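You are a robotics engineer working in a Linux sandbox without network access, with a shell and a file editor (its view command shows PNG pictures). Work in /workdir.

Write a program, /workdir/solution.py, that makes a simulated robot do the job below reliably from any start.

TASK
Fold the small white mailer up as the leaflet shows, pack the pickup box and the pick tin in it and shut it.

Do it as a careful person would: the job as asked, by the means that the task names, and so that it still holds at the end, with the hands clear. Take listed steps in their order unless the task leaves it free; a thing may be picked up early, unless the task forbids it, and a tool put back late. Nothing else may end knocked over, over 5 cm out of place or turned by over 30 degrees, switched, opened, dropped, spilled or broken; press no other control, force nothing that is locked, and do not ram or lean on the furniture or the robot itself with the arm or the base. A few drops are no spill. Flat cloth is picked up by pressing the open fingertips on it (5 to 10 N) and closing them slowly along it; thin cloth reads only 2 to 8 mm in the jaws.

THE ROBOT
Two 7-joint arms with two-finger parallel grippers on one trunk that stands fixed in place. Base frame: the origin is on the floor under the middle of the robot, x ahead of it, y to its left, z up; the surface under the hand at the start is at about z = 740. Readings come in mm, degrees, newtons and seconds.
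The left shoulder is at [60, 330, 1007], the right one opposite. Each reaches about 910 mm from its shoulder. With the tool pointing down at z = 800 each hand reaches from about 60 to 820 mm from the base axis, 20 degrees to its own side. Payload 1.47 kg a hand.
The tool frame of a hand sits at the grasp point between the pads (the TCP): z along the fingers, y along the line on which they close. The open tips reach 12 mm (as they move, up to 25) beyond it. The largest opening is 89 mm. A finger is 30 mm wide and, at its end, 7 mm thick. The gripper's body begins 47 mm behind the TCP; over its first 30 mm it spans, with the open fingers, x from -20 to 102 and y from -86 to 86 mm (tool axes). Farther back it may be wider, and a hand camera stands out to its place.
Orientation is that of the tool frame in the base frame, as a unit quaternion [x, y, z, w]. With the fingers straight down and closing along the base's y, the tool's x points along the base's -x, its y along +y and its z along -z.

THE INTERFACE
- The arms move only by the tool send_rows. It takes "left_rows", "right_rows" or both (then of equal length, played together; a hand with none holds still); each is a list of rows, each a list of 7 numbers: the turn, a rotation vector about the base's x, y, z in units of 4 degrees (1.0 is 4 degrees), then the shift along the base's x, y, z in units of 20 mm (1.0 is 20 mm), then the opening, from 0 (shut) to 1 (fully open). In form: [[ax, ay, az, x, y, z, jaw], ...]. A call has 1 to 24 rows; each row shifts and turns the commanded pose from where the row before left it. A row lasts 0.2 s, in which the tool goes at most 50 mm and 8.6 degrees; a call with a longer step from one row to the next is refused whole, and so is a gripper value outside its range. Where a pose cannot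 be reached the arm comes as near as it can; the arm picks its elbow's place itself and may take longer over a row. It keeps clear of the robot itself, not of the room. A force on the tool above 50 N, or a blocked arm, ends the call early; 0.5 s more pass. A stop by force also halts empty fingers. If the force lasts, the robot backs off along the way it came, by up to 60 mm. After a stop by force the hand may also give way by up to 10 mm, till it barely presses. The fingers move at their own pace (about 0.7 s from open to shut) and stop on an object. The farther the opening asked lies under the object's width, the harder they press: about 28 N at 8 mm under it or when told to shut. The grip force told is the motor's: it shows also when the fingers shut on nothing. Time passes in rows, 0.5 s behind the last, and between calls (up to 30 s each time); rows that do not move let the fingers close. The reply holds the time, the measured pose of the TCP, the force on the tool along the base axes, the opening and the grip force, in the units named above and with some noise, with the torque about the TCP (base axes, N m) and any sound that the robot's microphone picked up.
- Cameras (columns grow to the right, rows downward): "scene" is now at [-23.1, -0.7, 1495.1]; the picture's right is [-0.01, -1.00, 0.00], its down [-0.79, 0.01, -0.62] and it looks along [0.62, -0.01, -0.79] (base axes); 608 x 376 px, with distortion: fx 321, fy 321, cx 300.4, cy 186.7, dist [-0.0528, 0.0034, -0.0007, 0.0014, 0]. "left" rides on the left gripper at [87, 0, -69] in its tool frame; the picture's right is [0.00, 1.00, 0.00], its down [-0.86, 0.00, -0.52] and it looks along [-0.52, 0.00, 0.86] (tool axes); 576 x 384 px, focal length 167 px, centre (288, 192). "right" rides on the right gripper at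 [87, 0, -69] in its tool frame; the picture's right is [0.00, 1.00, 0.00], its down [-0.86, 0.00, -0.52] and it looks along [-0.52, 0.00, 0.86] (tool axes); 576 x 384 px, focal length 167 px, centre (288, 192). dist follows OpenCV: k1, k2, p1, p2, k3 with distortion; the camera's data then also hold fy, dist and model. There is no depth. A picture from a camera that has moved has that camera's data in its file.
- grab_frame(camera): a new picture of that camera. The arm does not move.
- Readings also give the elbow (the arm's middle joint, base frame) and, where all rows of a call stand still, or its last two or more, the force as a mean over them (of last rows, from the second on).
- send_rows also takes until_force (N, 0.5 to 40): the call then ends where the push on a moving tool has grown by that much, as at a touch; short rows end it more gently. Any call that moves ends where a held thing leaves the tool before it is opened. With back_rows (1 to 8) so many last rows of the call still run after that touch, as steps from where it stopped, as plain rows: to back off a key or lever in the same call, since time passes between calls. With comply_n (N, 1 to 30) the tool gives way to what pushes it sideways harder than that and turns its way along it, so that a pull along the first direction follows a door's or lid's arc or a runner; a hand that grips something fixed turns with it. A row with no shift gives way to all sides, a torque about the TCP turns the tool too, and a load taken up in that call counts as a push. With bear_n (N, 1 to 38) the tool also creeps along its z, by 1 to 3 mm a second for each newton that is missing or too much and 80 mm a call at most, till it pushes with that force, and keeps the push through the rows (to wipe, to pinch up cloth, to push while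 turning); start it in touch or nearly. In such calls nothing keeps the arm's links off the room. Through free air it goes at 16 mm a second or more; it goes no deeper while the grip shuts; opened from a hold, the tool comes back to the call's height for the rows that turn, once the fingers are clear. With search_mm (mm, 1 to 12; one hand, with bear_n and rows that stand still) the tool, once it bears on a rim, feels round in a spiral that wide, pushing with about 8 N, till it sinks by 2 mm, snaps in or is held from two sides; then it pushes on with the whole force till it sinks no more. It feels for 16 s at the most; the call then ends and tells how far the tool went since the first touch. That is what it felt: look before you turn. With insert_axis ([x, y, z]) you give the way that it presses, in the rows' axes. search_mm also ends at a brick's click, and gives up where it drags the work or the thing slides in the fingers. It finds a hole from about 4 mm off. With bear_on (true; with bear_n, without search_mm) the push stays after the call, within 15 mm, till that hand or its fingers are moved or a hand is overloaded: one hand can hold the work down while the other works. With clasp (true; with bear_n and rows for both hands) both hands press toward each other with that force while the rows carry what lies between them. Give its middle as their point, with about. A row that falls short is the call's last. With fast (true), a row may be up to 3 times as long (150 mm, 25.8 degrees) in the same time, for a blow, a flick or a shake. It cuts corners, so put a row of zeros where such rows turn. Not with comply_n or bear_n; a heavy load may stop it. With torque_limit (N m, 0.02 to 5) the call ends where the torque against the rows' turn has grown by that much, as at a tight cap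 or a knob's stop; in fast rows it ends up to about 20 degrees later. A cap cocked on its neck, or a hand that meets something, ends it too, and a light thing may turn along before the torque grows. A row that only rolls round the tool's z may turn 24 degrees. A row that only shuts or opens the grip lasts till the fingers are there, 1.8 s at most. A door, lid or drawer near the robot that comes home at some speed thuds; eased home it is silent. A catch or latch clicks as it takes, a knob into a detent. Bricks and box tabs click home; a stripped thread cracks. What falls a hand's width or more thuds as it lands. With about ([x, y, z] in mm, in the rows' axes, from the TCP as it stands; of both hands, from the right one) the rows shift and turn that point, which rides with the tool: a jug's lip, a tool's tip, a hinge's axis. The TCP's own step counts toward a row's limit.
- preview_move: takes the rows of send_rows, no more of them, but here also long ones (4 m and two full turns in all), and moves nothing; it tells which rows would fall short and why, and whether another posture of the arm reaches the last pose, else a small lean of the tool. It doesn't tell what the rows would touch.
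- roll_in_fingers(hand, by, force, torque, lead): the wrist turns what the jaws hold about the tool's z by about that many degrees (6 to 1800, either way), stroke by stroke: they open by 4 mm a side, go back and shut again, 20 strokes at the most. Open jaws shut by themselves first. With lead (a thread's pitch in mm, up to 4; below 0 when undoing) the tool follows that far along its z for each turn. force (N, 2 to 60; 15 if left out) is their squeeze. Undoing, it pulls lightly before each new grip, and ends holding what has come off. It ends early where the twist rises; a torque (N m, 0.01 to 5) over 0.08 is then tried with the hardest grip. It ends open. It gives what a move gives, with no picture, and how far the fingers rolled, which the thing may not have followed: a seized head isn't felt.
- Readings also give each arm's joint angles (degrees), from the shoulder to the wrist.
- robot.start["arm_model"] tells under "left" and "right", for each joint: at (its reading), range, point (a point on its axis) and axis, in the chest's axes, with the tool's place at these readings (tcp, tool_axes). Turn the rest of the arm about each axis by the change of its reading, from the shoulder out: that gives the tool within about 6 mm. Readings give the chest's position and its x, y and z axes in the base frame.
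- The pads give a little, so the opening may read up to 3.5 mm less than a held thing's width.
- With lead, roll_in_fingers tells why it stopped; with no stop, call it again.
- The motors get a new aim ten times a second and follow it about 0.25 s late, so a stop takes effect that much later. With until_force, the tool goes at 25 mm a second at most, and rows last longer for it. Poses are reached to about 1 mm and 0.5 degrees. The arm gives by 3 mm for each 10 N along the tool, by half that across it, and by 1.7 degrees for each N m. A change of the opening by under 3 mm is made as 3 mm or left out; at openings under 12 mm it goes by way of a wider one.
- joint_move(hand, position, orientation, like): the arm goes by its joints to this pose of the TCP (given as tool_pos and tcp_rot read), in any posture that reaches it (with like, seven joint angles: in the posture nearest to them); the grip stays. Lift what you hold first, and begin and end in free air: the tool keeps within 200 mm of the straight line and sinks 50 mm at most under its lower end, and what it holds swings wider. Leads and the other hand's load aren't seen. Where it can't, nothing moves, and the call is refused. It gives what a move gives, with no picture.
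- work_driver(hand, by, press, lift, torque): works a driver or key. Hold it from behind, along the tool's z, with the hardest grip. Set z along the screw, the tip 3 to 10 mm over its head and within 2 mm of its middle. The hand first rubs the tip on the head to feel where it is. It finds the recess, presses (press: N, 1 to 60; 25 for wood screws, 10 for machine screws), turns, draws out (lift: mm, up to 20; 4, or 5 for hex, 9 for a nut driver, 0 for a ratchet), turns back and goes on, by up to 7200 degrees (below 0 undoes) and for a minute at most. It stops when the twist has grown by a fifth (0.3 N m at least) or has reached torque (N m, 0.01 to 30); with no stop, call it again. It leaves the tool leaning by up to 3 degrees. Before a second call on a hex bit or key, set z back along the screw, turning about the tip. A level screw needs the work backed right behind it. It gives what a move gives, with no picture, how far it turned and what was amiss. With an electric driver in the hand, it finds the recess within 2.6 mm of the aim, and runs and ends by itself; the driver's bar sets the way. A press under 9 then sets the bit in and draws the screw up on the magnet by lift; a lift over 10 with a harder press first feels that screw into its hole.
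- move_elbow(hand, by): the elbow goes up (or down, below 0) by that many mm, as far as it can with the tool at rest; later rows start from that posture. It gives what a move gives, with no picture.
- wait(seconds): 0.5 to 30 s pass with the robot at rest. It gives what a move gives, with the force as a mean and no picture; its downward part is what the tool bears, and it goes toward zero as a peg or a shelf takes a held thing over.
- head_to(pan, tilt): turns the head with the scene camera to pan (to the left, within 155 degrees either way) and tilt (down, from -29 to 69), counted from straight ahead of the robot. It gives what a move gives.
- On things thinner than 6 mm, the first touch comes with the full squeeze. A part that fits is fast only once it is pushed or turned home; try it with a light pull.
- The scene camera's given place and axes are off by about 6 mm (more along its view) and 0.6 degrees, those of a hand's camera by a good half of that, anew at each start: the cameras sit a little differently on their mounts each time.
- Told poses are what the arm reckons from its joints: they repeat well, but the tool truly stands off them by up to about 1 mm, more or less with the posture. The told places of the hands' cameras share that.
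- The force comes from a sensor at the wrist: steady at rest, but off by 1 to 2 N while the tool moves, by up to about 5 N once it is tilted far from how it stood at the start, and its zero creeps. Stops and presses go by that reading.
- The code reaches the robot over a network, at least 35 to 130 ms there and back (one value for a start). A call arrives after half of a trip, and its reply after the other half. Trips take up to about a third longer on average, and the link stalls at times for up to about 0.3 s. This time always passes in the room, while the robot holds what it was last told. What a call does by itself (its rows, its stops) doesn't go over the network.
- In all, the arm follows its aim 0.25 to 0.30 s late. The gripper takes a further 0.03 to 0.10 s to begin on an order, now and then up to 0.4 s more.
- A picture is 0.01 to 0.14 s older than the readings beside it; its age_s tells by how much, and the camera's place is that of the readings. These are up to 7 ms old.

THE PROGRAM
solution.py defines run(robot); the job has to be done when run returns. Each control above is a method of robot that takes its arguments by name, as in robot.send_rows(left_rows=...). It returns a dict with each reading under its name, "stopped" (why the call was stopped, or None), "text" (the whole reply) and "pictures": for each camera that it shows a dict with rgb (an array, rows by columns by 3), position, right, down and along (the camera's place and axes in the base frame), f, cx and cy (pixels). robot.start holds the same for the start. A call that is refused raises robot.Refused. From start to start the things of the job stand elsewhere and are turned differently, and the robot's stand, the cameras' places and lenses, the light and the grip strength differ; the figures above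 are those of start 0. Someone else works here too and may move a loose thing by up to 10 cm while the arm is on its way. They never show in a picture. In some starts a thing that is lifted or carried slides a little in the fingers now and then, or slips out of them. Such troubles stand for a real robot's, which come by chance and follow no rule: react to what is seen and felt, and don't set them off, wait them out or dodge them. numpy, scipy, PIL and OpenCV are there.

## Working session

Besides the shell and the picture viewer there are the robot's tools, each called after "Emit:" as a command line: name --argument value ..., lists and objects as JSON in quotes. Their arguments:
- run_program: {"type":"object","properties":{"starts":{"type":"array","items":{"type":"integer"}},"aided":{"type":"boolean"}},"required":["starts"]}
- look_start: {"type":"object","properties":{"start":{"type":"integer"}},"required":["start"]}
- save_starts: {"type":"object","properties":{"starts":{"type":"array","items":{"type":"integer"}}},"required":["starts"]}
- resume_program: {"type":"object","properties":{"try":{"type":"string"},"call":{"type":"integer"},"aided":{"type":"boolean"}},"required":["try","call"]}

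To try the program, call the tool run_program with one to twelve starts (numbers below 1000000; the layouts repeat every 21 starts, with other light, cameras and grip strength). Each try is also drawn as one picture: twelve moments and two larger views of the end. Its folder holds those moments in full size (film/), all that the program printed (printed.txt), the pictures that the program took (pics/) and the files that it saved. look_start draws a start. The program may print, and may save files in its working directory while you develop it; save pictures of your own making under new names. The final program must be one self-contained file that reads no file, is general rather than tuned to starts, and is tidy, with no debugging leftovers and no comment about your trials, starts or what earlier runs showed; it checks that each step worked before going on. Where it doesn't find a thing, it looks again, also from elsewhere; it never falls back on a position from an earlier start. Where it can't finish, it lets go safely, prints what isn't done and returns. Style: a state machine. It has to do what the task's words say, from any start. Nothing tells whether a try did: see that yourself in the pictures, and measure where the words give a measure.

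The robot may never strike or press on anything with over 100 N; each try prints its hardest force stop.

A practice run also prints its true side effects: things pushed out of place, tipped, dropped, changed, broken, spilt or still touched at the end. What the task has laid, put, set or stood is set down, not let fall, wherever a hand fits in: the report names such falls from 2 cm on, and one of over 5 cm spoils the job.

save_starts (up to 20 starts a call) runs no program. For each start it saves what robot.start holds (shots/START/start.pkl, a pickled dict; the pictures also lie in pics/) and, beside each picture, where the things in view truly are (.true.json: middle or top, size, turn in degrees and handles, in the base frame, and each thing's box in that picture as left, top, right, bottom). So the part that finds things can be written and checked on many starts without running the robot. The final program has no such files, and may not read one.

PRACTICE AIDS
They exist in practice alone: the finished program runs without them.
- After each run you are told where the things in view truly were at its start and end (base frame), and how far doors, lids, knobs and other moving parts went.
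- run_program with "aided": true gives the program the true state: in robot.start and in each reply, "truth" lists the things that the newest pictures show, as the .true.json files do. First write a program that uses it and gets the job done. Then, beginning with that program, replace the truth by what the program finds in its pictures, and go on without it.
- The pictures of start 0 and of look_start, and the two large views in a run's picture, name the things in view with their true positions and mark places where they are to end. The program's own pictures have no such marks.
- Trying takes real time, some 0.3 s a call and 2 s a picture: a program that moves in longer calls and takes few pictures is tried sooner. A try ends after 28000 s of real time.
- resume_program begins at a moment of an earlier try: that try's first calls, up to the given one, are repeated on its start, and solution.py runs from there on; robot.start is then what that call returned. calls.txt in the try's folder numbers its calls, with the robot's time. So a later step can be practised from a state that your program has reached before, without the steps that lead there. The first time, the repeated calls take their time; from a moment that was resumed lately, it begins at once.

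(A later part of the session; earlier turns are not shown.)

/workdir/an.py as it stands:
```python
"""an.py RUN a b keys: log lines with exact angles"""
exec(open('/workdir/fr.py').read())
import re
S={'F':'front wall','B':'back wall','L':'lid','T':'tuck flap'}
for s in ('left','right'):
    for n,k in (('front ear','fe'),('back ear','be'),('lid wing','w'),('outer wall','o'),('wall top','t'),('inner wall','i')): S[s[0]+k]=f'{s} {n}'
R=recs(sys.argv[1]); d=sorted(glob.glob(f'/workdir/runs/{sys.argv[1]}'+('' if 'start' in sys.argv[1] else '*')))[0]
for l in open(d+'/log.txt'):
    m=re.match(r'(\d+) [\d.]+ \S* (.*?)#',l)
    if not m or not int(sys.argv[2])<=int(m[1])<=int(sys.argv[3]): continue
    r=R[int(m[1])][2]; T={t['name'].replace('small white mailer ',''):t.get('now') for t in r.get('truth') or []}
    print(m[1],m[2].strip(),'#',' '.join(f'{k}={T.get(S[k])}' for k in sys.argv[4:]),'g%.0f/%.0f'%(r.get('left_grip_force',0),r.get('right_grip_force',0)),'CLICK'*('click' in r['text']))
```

```bash
cd /workdir; python3 an.py 065_start3 170 183 F B lo lt li; echo; python3 an.py 065_start4 188 272 lo lt li ro rt ri | grep -v "^[0-9]* \(left\|right\) #" | awk 'NR<22 || NR>34' | cut -c1-200 | head -60
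```

```text
170 |L -0.6,80.0,14.0 F-0.2,-0.4,0.6 w14.4 # F=91.4 B=81.7 lo=89.5 lt=70.4 li=104.0 g0/0 
171 |L -1.0,77.7,89.6 F-0.0,0.1,0.0 w40.4 # F=91.5 B=None lo=51.8 lt=50.5 li=62.0 g0/0 
172 |L -0.7,77.6,94.8 F-0.0,0.1,0.1 w0.0 # F=91.5 B=None lo=51.7 lt=50.5 li=62.0 g21/0 
173 |L -0.7,77.2,71.3 F0.1,0.0,0.0 w0.0 # F=91.5 B=None lo=51.7 lt=50.5 li=62.0 g21/0 
174 |L -0.6,74.4,67.1 F2.7,-4.2,23.4 w0.0 # F=91.4 B=None lo=55.2 lt=35.9 li=78.3 g22/0 
175 |L -0.4,73.0,66.9 F2.8,-2.3,18.1 w0.0 # F=91.4 B=None lo=56.6 lt=35.7 li=78.4 g22/0 
176 |L -0.6,71.5,66.6 F2.1,-2.5,17.1 w0.0 # F=91.4 B=None lo=58.0 lt=35.7 li=78.3 g22/0 
177 |L -0.5,70.7,66.3 F1.8,-2.5,17.2 w0.0 # F=91.4 B=None lo=58.8 lt=35.7 li=78.3 g22/0 
178 |L -0.6,69.1,66.0 F3.8,-3.0,16.2 w0.0 # F=91.4 B=None lo=60.1 lt=35.7 li=78.2 g22/0 
179 |L -1.0,87.5,110.4 F0.1,-0.3,0.0 w0.0 # F=91.6 B=None lo=51.6 lt=43.1 li=64.1 g21/0 
180 |L -1.0,95.9,41.4 F0.3,-0.1,0.0 w85.6 # F=91.6 B=None lo=51.6 lt=43.1 li=64.1 g0/0 
181 |L -0.8,75.6,49.7 F-0.0,0.4,-0.2 w72.5 # F=91.8 B=None lo=64.3 lt=43.1 li=64.0 g0/0 
182 |L 4.8,58.7,26.9 F-1.0,-7.0,22.9 w58.0 # F=78.5 B=73.1 lo=81.4 lt=1.9 li=106.8 g27/0 
183 |L 3.3,75.9,26.7 F-0.4,-5.0,11.9 w57.6 # F=76.8 B=73.6 lo=82.2 lt=0.9 li=107.6 g27/0 

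188 |L 1.7,97.7,41.4 F0.0,-0.5,0.0 w86.0 |r 0.1,-87.1,43.3 F-0.1,-0.3,5.7 w63.9 # lo=89.8 lt=69.6 li=108.5 ro=0.9 rt=0.2 ri=None g0/0 
189 |L 0.7,77.3,49.9 F-0.4,-0.1,-0.2 w72.0 |r 0.1,-87.1,43.3 F-0.2,-0.3,5.9 w63.9 # lo=89.8 lt=69.6 li=108.4 ro=0.9 rt=0.2 ri=None g0/0 
190 |L 0.3,72.5,10.0 F-0.1,-0.9,-0.9 w35.6 |r 0.1,-87.4,43.0 F0.3,-0.7,5.1 w63.9 # lo=87.9 lt=67.6 li=88.1 ro=0.6 rt=0.2 ri=None g0/0 
191 |L 1.0,84.5,16.7 F-0.3,-2.3,-1.1 w11.3 |r -0.1,-87.0,43.0 F0.4,0.0,5.1 w63.9 # lo=89.8 lt=69.5 li=108.6 ro=2.7 rt=0.2 ri=None g4/0 
192 |L 0.8,82.8,13.6 F-0.6,1.7,-0.3 w14.5 |r -0.0,-86.9,43.0 F0.3,0.0,5.1 w63.9 # lo=89.8 lt=69.6 li=108.4 ro=2.0 rt=0.2 ri=None g1/0 
193 |L 0.1,79.2,89.1 F-0.2,-0.1,-0.1 w40.5 |r -0.0,-87.0,43.1 F0.6,-0.1,5.2 w63.9 # lo=89.8 lt=69.6 li=108.3 ro=2.0 rt=0.2 ri=None g0/0 
194 |L 0.2,79.4,94.8 F-0.0,0.2,-0.4 w0.0 |r -0.0,-87.0,43.1 F0.3,-0.3,5.1 w63.9 # lo=89.8 lt=69.6 li=108.2 ro=1.9 rt=0.2 ri=None g21/0 
195 |L 0.3,79.0,70.5 F-0.1,-0.4,-0.3 w0.0 |r -0.0,-87.0,43.1 F0.0,0.0,5.2 w63.9 # lo=89.8 lt=69.6 li=108.2 ro=1.9 rt=0.2 ri=None g21/0 
196 |L 0.1,77.7,61.6 F5.1,-4.9,12.2 w0.0 |r -0.0,-86.8,43.2 F0.4,0.3,5.5 w63.9 # lo=89.8 lt=69.7 li=108.0 ro=0.9 rt=0.2 ri=None g21/0 
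197 |L -0.2,77.6,61.3 F4.3,-2.4,15.3 w0.0 |r -0.0,-86.8,43.3 F0.2,0.2,5.3 w63.9 # lo=89.8 lt=69.7 li=108.0 ro=0.9 rt=0.2 ri=None g20/0 
198 |L -0.2,77.6,61.1 F2.4,-1.8,16.6 w0.0 |r -0.1,-86.8,43.3 F0.4,0.2,5.3 w63.9 # lo=89.8 lt=69.8 li=108.0 ro=0.9 rt=0.2 ri=None g21/0 
199 |L -0.3,77.3,60.8 F1.3,-1.1,18.5 w0.0 |r -0.1,-86.8,43.3 F0.4,0.1,5.2 w63.9 # lo=89.8 lt=69.8 li=107.9 ro=0.9 rt=0.2 ri=None g20/0 
200 |L 0.1,89.4,109.7 F-0.1,-0.5,-0.7 w0.0 |r -0.0,-87.1,43.3 F0.7,-0.1,5.2 w63.9 # lo=89.8 lt=69.6 li=108.0 ro=0.9 rt=0.2 ri=None g21/0 
201 |L 0.5,97.8,42.1 F-0.7,-0.0,0.0 w86.0 |r -0.0,-87.1,43.3 F0.1,-0.6,5.6 w63.7 # lo=89.8 lt=69.7 li=107.8 ro=0.9 rt=0.2 ri=None g0/0 
202 |L 0.5,77.6,49.9 F0.0,-0.2,-0.1 w72.0 |r 0.1,-87.1,43.3 F0.2,-0.3,5.5 w63.9 # lo=89.8 lt=69.7 li=107.8 ro=0.9 rt=0.2 ri=None g0/0 
203 |L 0.0,70.8,11.1 F-0.3,1.6,-0.3 w36.3 |r 0.2,-87.6,43.1 F0.5,-0.7,5.5 w63.9 # lo=89.2 lt=70.0 li=81.5 ro=0.6 rt=0.2 ri=None g1/0 
204 |L 0.7,82.7,17.6 F-0.5,-2.9,-0.7 w11.5 |r -0.3,-87.2,42.6 F0.6,0.2,4.4 w63.9 # lo=89.8 lt=69.6 li=107.7 ro=0.8 rt=0.2 ri=None g4/1 
205 |L 0.5,81.5,13.9 F0.1,0.2,-0.5 w13.6 |r -0.4,-87.5,42.5 F0.4,0.0,4.4 w63.9 # lo=89.8 lt=74.1 li=104.9 ro=0.8 rt=0.2 ri=None g0/0 
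206 |L 0.6,79.0,89.8 F0.1,0.0,-0.3 w39.6 |r -0.4,-87.5,42.5 F0.7,-0.1,4.6 w63.9 # lo=89.7 lt=74.8 li=104.3 ro=0.8 rt=0.2 ri=None g0/0 
207 |L 0.4,78.5,96.0 F-0.2,-0.1,-0.6 w0.0 |r -0.4,-87.5,42.6 F0.4,-0.2,4.5 w63.9 # lo=89.7 lt=74.9 li=104.1 ro=0.8 rt=0.2 ri=None g22/1 
208 |L 0.6,78.8,71.7 F0.3,-0.1,-0.4 w0.0 |r -0.4,-87.5,42.6 F0.4,-0.2,4.6 w63.9 # lo=89.7 lt=75.1 li=104.0 ro=0.8 rt=0.2 ri=None g23/0 
225 |R -1.0,-240.4,129.3 F0.4,-0.2,-0.2 w0.0 # lo=89.5 lt=93.1 li=86.2 ro=None rt=None ri=0.0 g25/22 
226 |L -53.7,46.8,29.9 F0.2,-0.3,3.1 w2.8 |R -1.2,-202.2,12.8 F0.3,0.0,-1.3 w0.0 # lo=89.5 lt=93.0 li=86.3 ro=0.5 rt=0.2 ri=0.0 g25/23 
227 |L -52.5,42.7,23.0 F0.5,0.2,6.3 w3.2 |R -0.9,-77.3,92.7 F0.1,-2.1,0.7 w0.0 # lo=89.5 lt=93.0 li=86.3 ro=90.4 rt=30.4 ri=12.1 g25/22 
228 |l -52.8,42.8,23.0 F-0.5,1.0,6.4 w2.8 |R -1.4,-69.2,91.9 F0.9,-1.4,1.0 w0.0 # lo=89.5 lt=93.0 li=86.3 ro=90.4 rt=31.8 ri=10.2 g25/23 
230 |l -52.7,42.9,22.9 F-0.2,0.9,7.0 w2.8 |R -1.7,-77.1,79.0 F0.2,-1.6,1.0 w50.4 # lo=89.5 lt=93.0 li=86.3 ro=90.4 rt=51.6 ri=11.5 g25/0 
231 |l -52.7,42.9,22.9 F-0.1,1.0,6.4 w2.8 |R -1.8,-70.9,66.9 F0.2,-1.2,1.3 w54.1 # lo=89.5 lt=93.0 li=86.3 ro=90.4 rt=66.4 ri=10.3 g25/0 
232 |l -52.7,42.9,22.8 F-0.3,1.3,5.9 w2.8 |R -2.2,-71.3,10.1 F-0.2,1.1,0.1 w36.8 # lo=89.5 lt=93.0 li=86.3 ro=90.3 rt=99.1 ri=51.8 g25/1 
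233 |l -52.3,42.6,23.0 F-0.2,0.9,6.2 w2.8 |R -1.4,-84.4,15.7 F-0.4,-1.0,-3.0 w11.5 # lo=89.5 lt=93.0 li=86.3 ro=89.8 rt=69.6 ri=108.1 g24/6 
234 |l -52.6,42.6,22.7 F0.2,1.1,6.2 w2.8 |R -1.4,-83.0,12.8 F0.2,-0.9,0.2 w14.0 # lo=89.5 lt=93.0 li=86.3 ro=89.8 rt=69.7 ri=108.0 g25/1 
235 |l -52.6,42.5,22.6 F-0.0,1.4,7.0 w2.8 |R -1.4,-80.1,89.5 F0.4,0.1,-0.6 w40.0 # lo=89.5 lt=93.0 li=86.3 ro=89.8 rt=69.7 ri=107.9 g25/0 
236 |l -52.7,42.4,22.6 F0.5,0.0,5.4 w2.8 |R -1.2,-80.0,94.1 F0.2,-0.1,-0.5 w0.0 # lo=89.5 lt=93.0 li=86.3 ro=89.8 rt=69.7 ri=107.9 g25/22 
237 |l -52.7,42.3,22.6 F0.7,-0.2,5.4 w2.8 |R -1.4,-79.9,69.9 F0.0,-0.1,-0.3 w0.0 # lo=89.5 lt=93.0 li=86.3 ro=89.8 rt=69.7 ri=107.8 g25/22 
238 |l -52.7,42.3,22.6 F1.1,-0.6,4.3 w2.8 |R -1.5,-78.1,61.8 F4.0,4.3,15.7 w0.0 # lo=89.5 lt=93.0 li=86.3 ro=89.8 rt=69.8 ri=107.6 g24/21 
239 |l -52.7,42.2,22.6 F0.6,-0.5,5.1 w2.8 |R -1.7,-77.9,61.5 F4.5,2.8,15.6 w0.0 # lo=89.5 lt=93.0 li=86.3 ro=89.8 rt=69.8 ri=107.6 g25/22 
240 |l -52.7,42.2,22.4 F1.1,-0.7,4.5 w2.8 |R -2.1,-77.3,61.2 F2.3,0.9,16.9 w0.0 # lo=89.5 lt=93.0 li=86.3 ro=89.8 rt=69.8 ri=107.6 g25/22 
241 |l -52.8,42.2,22.4 F0.8,-0.5,4.6 w2.8 |R -2.1,-77.4,61.1 F2.3,0.8,16.4 w0.0 # lo=89.5 lt=93.0 li=86.3 ro=89.8 rt=69.8 ri=107.6 g25/21 
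242 |l -52.8,42.2,22.3 F1.1,-0.5,4.3 w2.8 |R -2.2,-77.3,60.9 F2.4,1.8,16.9 w0.0 # lo=89.5 lt=93.0 li=86.3 ro=89.8 rt=69.8 ri=107.6 g24/22 
243 |l -53.1,41.7,22.3 F0.7,-1.7,4.1 w2.8 |R -1.8,-90.2,109.5 F0.6,0.0,-0.5 w0.0 # lo=89.5 lt=93.0 li=86.3 ro=89.7 rt=69.7 ri=107.6 g25/22 
244 |l -53.1,41.9,22.3 F-1.1,1.1,7.9 w2.8 |R -1.2,-98.3,41.4 F0.2,-0.4,-0.4 w86.0 # lo=89.5 lt=93.0 li=86.3 ro=89.7 rt=69.7 ri=107.5 g25/0 
245 |l -53.1,42.0,22.3 F0.2,-1.3,4.8 w2.8 |R -1.9,-77.9,48.5 F0.2,-0.1,-0.7 w72.0 # lo=89.5 lt=93.0 li=86.3 ro=89.7 rt=69.7 ri=107.4 g25/0 
246 |l -53.2,43.1,22.2 F-0.8,1.2,5.7 w2.8 |R -1.4,-71.8,10.2 F1.3,-2.7,0.2 w35.2 # lo=89.5 lt=93.0 li=86.3 ro=89.3 rt=71.4 ri=81.3 g25/2 
247 |l -52.3,42.8,22.2 F0.1,1.3,5.2 w2.8 |R -1.4,-84.1,16.0 F0.2,-1.3,-3.2 w11.3 # lo=89.5 lt=93.0 li=86.3 ro=89.8 rt=69.5 ri=108.6 g25/3 
248 |l -52.9,42.7,22.0 F-0.5,1.8,5.8 w2.8 |R -1.5,-82.9,13.1 F0.2,-0.4,-0.4 w14.0 # lo=89.5 lt=93.0 li=86.3 ro=89.8 rt=69.6 ri=108.4 g25/0 
249 |R -1.9,-78.7,89.5 F0.3,-0.5,-0.2 w40.0 # lo=89.5 lt=93.0 li=86.3 ro=89.8 rt=69.6 ri=108.3 g24/0 
250 |l -53.1,42.7,21.8 F0.4,0.1,5.4 w2.8 |R -0.7,-79.1,94.1 F0.0,-0.3,-0.4 w0.0 # lo=89.5 lt=93.0 li=86.3 ro=89.8 rt=69.6 ri=108.3 g25/22 
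251 |l -53.1,42.6,21.8 F-0.2,0.8,5.8 w2.8 |R -1.6,-79.1,70.4 F0.3,-0.4,-0.1 w0.0 # lo=89.5 lt=93.0 li=86.3 ro=89.8 rt=69.6 ri=108.2 g25/22 
252 |l -53.2,42.6,21.8 F1.0,-0.7,4.4 w2.8 |R -1.6,-77.5,61.6 F5.4,4.1,15.8 w0.0 # lo=89.5 lt=93.0 li=86.3 ro=89.8 rt=69.8 ri=108.0 g25/22 
253 |l -53.3,42.5,21.8 F1.1,-1.0,3.8 w2.8 |R -1.8,-77.5,61.4 F4.1,2.6,13.9 w0.0 # lo=89.5 lt=93.0 li=86.3 ro=89.8 rt=69.8 ri=108.0 g25/22 
254 |R -1.9,-77.4,61.1 F2.2,1.6,17.9 w0.0 # lo=89.5 lt=93.0 li=86.3 ro=89.8 rt=69.8 ri=108.0 g25/22 
255 |R -2.1,-77.1,60.9 F2.9,0.8,16.2 w0.0 # lo=89.5 lt=93.0 li=86.3 ro=89.8 rt=69.8 ri=107.9 g25/22 
256 |l -53.8,41.3,21.7 F0.4,-2.6,3.4 w3.2 |R -6.0,-75.9,56.3 F-1.5,2.4,12.3 w0.0 # lo=89.5 lt=92.9 li=86.4 ro=89.8 rt=69.7 ri=108.0 g25/22 
257 |l -53.4,41.8,21.7 F0.2,-1.3,4.2 w2.8 |R -1.8,-89.6,109.9 F0.1,-0.1,-0.3 w0.0 # lo=89.5 lt=92.9 li=86.4 ro=89.8 rt=69.7 ri=108.0 g25/23 
258 |l -53.2,42.2,22.0 F-0.2,-0.7,5.3 w2.8 |R -1.2,-97.3,41.3 F0.1,-0.5,-0.3 w85.6 # lo=89.5 lt=92.9 li=86.4 ro=89.8 rt=69.7 ri=107.9 g25/0 
259 |l -53.2,42.2,22.0 F0.2,-1.0,4.4 w2.8 |R -1.1,-76.7,49.9 F0.5,-0.3,-0.6 w72.9 # lo=89.5 lt=92.9 li=86.4 ro=89.8 rt=69.7 ri=107.8 g26/0 
260 |l -53.5,43.2,21.7 F-0.3,1.5,4.5 w2.8 |R -1.4,-71.6,10.2 F0.1,-1.5,-0.1 w36.1 # lo=89.5 lt=92.9 li=86.4 ro=89.3 rt=70.6 ri=81.4 g26/1 
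261 |l -52.9,43.0,22.0 F0.1,1.8,4.5 w2.8 |R -1.3,-83.9,16.7 F-0.1,-0.8,-3.2 w11.3 # lo=89.5 lt=92.9 li=86.4 ro=89.8 rt=69.5 ri=108.3 g25/5 
262 |l -53.3,43.1,21.7 F-0.3,1.5,5.4 w2.8 |R -1.4,-82.5,14.1 F0.2,-1.2,0.0 w14.5 # lo=89.5 lt=92.9 li=86.4 ro=89.8 rt=69.6 ri=108.2 g25/0 
263 |l -53.3,42.7,21.8 F0.4,0.5,4.9 w2.8 |R -1.5,-78.3,89.8 F0.2,-0.3,-0.6 w40.5 # lo=89.5 lt=92.9 li=86.4 ro=89.8 rt=69.6 ri=108.1 g25/0 
264 |l -53.4,42.5,21.8 F0.1,0.7,5.2 w2.8 |R -1.3,-78.8,94.9 F0.3,-0.1,-0.5 w0.0 # lo=89.5 lt=92.9 li=86.4 ro=89.8 rt=69.7 ri=108.0 g25/20 
```

```bash
cd /workdir && python3 lg.py 065_start11 TURN_BLANK -v | tail -22 | cut -c1-250; python3 lg.py 065_start15 | grep "=====\|pic\|locate" | head -30; python3 lg.py 065_start10 125 131 -v
```

```text
29 locate:941 left #
30 locate:941 right #
   fit ['left', 'right'] 51 476,61,15 share 0.99
   locate: err -1.0,0.7,0.2 before -1.4,0.3,0.2
31 turn_blank:1154>park:985  |L -0,270,250 F-0,0,0.0 #
32 turn_blank:1154>park:987 joint_move |l -0,270,250 F0,0,0 #
33 turn_blank:1154>park:985  |R -0,-270,250 F0,0,0 w58.0 #
34 turn_blank:1154>park:987 joint_move |r -0,-270,250 F-0,0,0 w58.0 #
35 turn_blank:1163  |L -81,150,70 F0,0,0 |R 81,-150,71 F0,0,1 #
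36 locate:941 left #
37 locate:941 right #
   fit ['left', 'right'] 51 476,60,15 share 0.90
   locate: err -1.2,-0.5,0.2 before -1.0,0.7,0.2
38 turn_blank:1165  |L -78,148,0 F-1,0,2 |R 80,-150,0 F1,0,0 #  >> stopped in row 8 (left hand): the force on the tool passed its limit at 50 N 
!!!!! SETBACK the left hand was blocked
39 let_go:1003  |R 79,-150,90 F-0,-0,0 w12.1 #
40 let_go:1003  |L -78,147,90 F0,0,0 w12.1 # M@477,60,15,0
41 let_go:1003>park:985  |R -1,-269,249 F0,0,0 w12.1 #
42 let_go:1003>park:987  |R 0,-270,251 F0,0,0 w12.1 #
43 let_go:1003>park:985  |L 0,271,250 F-0,0,-0 w12.1 #
44 let_go:1003>park:987  |L 0,270,250 F0,0,-0 w12.1 #
===== TURN_BLANK after call 44
===== SURVEY after call 0
===== TURN_BLANK after call 10
   locate: err -0.2,1.0,0.3 before -0.0,0.8,0.3
22 make_room:1077>pick:1117  |L -1,0,6 F0,-0,0 w42.1 # box@542,210,750,-120,0
===== TURN_BLANK after call 28
   locate: err 0.4,1.4,0.3 before -0.2,1.0,0.3
42 make_room:1077>pick:1117  |L 0,-0,6 F0,0,-0 w42.1 # box@555,288,751,-120,0
===== TURN_BLANK after call 48
   locate: err 0.7,1.5,0.3 before 0.4,1.4,0.3
60 make_room:1077>pick:1117  |L -0,-0,6 F0,-0,-1 w42.1 # box@556,289,753,-120,0
===== TURN_BLANK after call 66
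   locate: err 0.5,1.5,0.3 before 0.7,1.5,0.3
78 make_room:1077>pick:1117  |L 1,-0,5 F-0,-0,0 w42.1 # box@555,287,751,-120,0
===== TURN_BLANK after call 84
   locate: err 0.6,1.3,0.3 before 0.5,1.5,0.3
96 make_room:1077>pick:1117  |L 0,0,5 F0,-0,-0 w42.1 # box@557,289,750,-120,0
===== TURN_BLANK after call 102
   locate: err 0.3,1.9,0.3 before 0.6,1.3,0.3
114 make_room:1077>pick:1117  |L 0,0,6 F-0,-0,0 w42.1 # box@556,289,752,-120,0
===== TURN_BLANK after call 120
   locate: err 0.5,1.5,0.3 before 0.3,1.9,0.3
132 make_room:1077>pick:1117  |L 0,-0,5 F-0,-0,-0 w42.1 # box@556,289,750,-120,0
===== TURN_BLANK after call 138
   locate: err 0.3,1.5,0.3 before 0.5,1.5,0.3
152 make_room:1077>pick:1117  |L 1,-0,6 F-0,-0,-0 w42.1 # box@555,288,751,-120,0
===== TURN_BLANK after call 158
   locate: err 0.3,1.5,0.3 before 0.3,1.5,0.3
170 make_room:1077>pick:1117  |L 0,0,5 F-0,-0,-0 w42.1 # box@556,287,751,-120,0
===== TURN_BLANK after call 176
   locate: err 0.4,1.7,0.3 before 0.3,1.5,0.3
##### 065_start10
125 ears:1337  |l 0,30,8 F1,-1,20 |R 28,-71,20 F-1,-1,0 # rbe=139 B=74
126 ears:1337  |l 0,30,8 F1,-0,20 |R 37,-64,21 F-1,-0,-0 # rbe=154 B=70
127 ears:1340  |l 0,30,8 F1,-1,20 |R 0,-169,100 F-0,-0,-0 # rbe=78
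128 ears:1337  |l 0,30,8 F1,-1,20 |R -36,-63,19 F1,-0,0 # rfe=154 rbe=97 B=78 F=73
129 ears:1340  |l 0,30,8 F1,-1,20 |R 1,-170,100 F-1,-0,-0 # B=70 rbe=78 rfe=79
130 ears:1342  |L 0,90,130 F-0,-0,-0 |R 0,-150,151 F-0,-0,-0 # M@498,2,742,0,0
131 locate:941 right #
   fit ['right'] 51 498,3,0 share 0.88
   locate: err -0.5,1.4,0.1 before 1.8,-1.1,-0.1
!!!!! SETBACK an ear still stands out
132 239.8 let_go:1003  |R 2.4,-153.1,241.3 F0.1,-0.2,-0.6 w70.0 #
```

```bash
cd /workdir && cp -r src src_065 && wc -l src/*.py
```

```text
  172 src/p1_base.py
  264 src/p2_arms.py
  228 src/p3_eyes.py
  113 src/p4_plan.py
  792 src/p5_job.py
 1569 total
```

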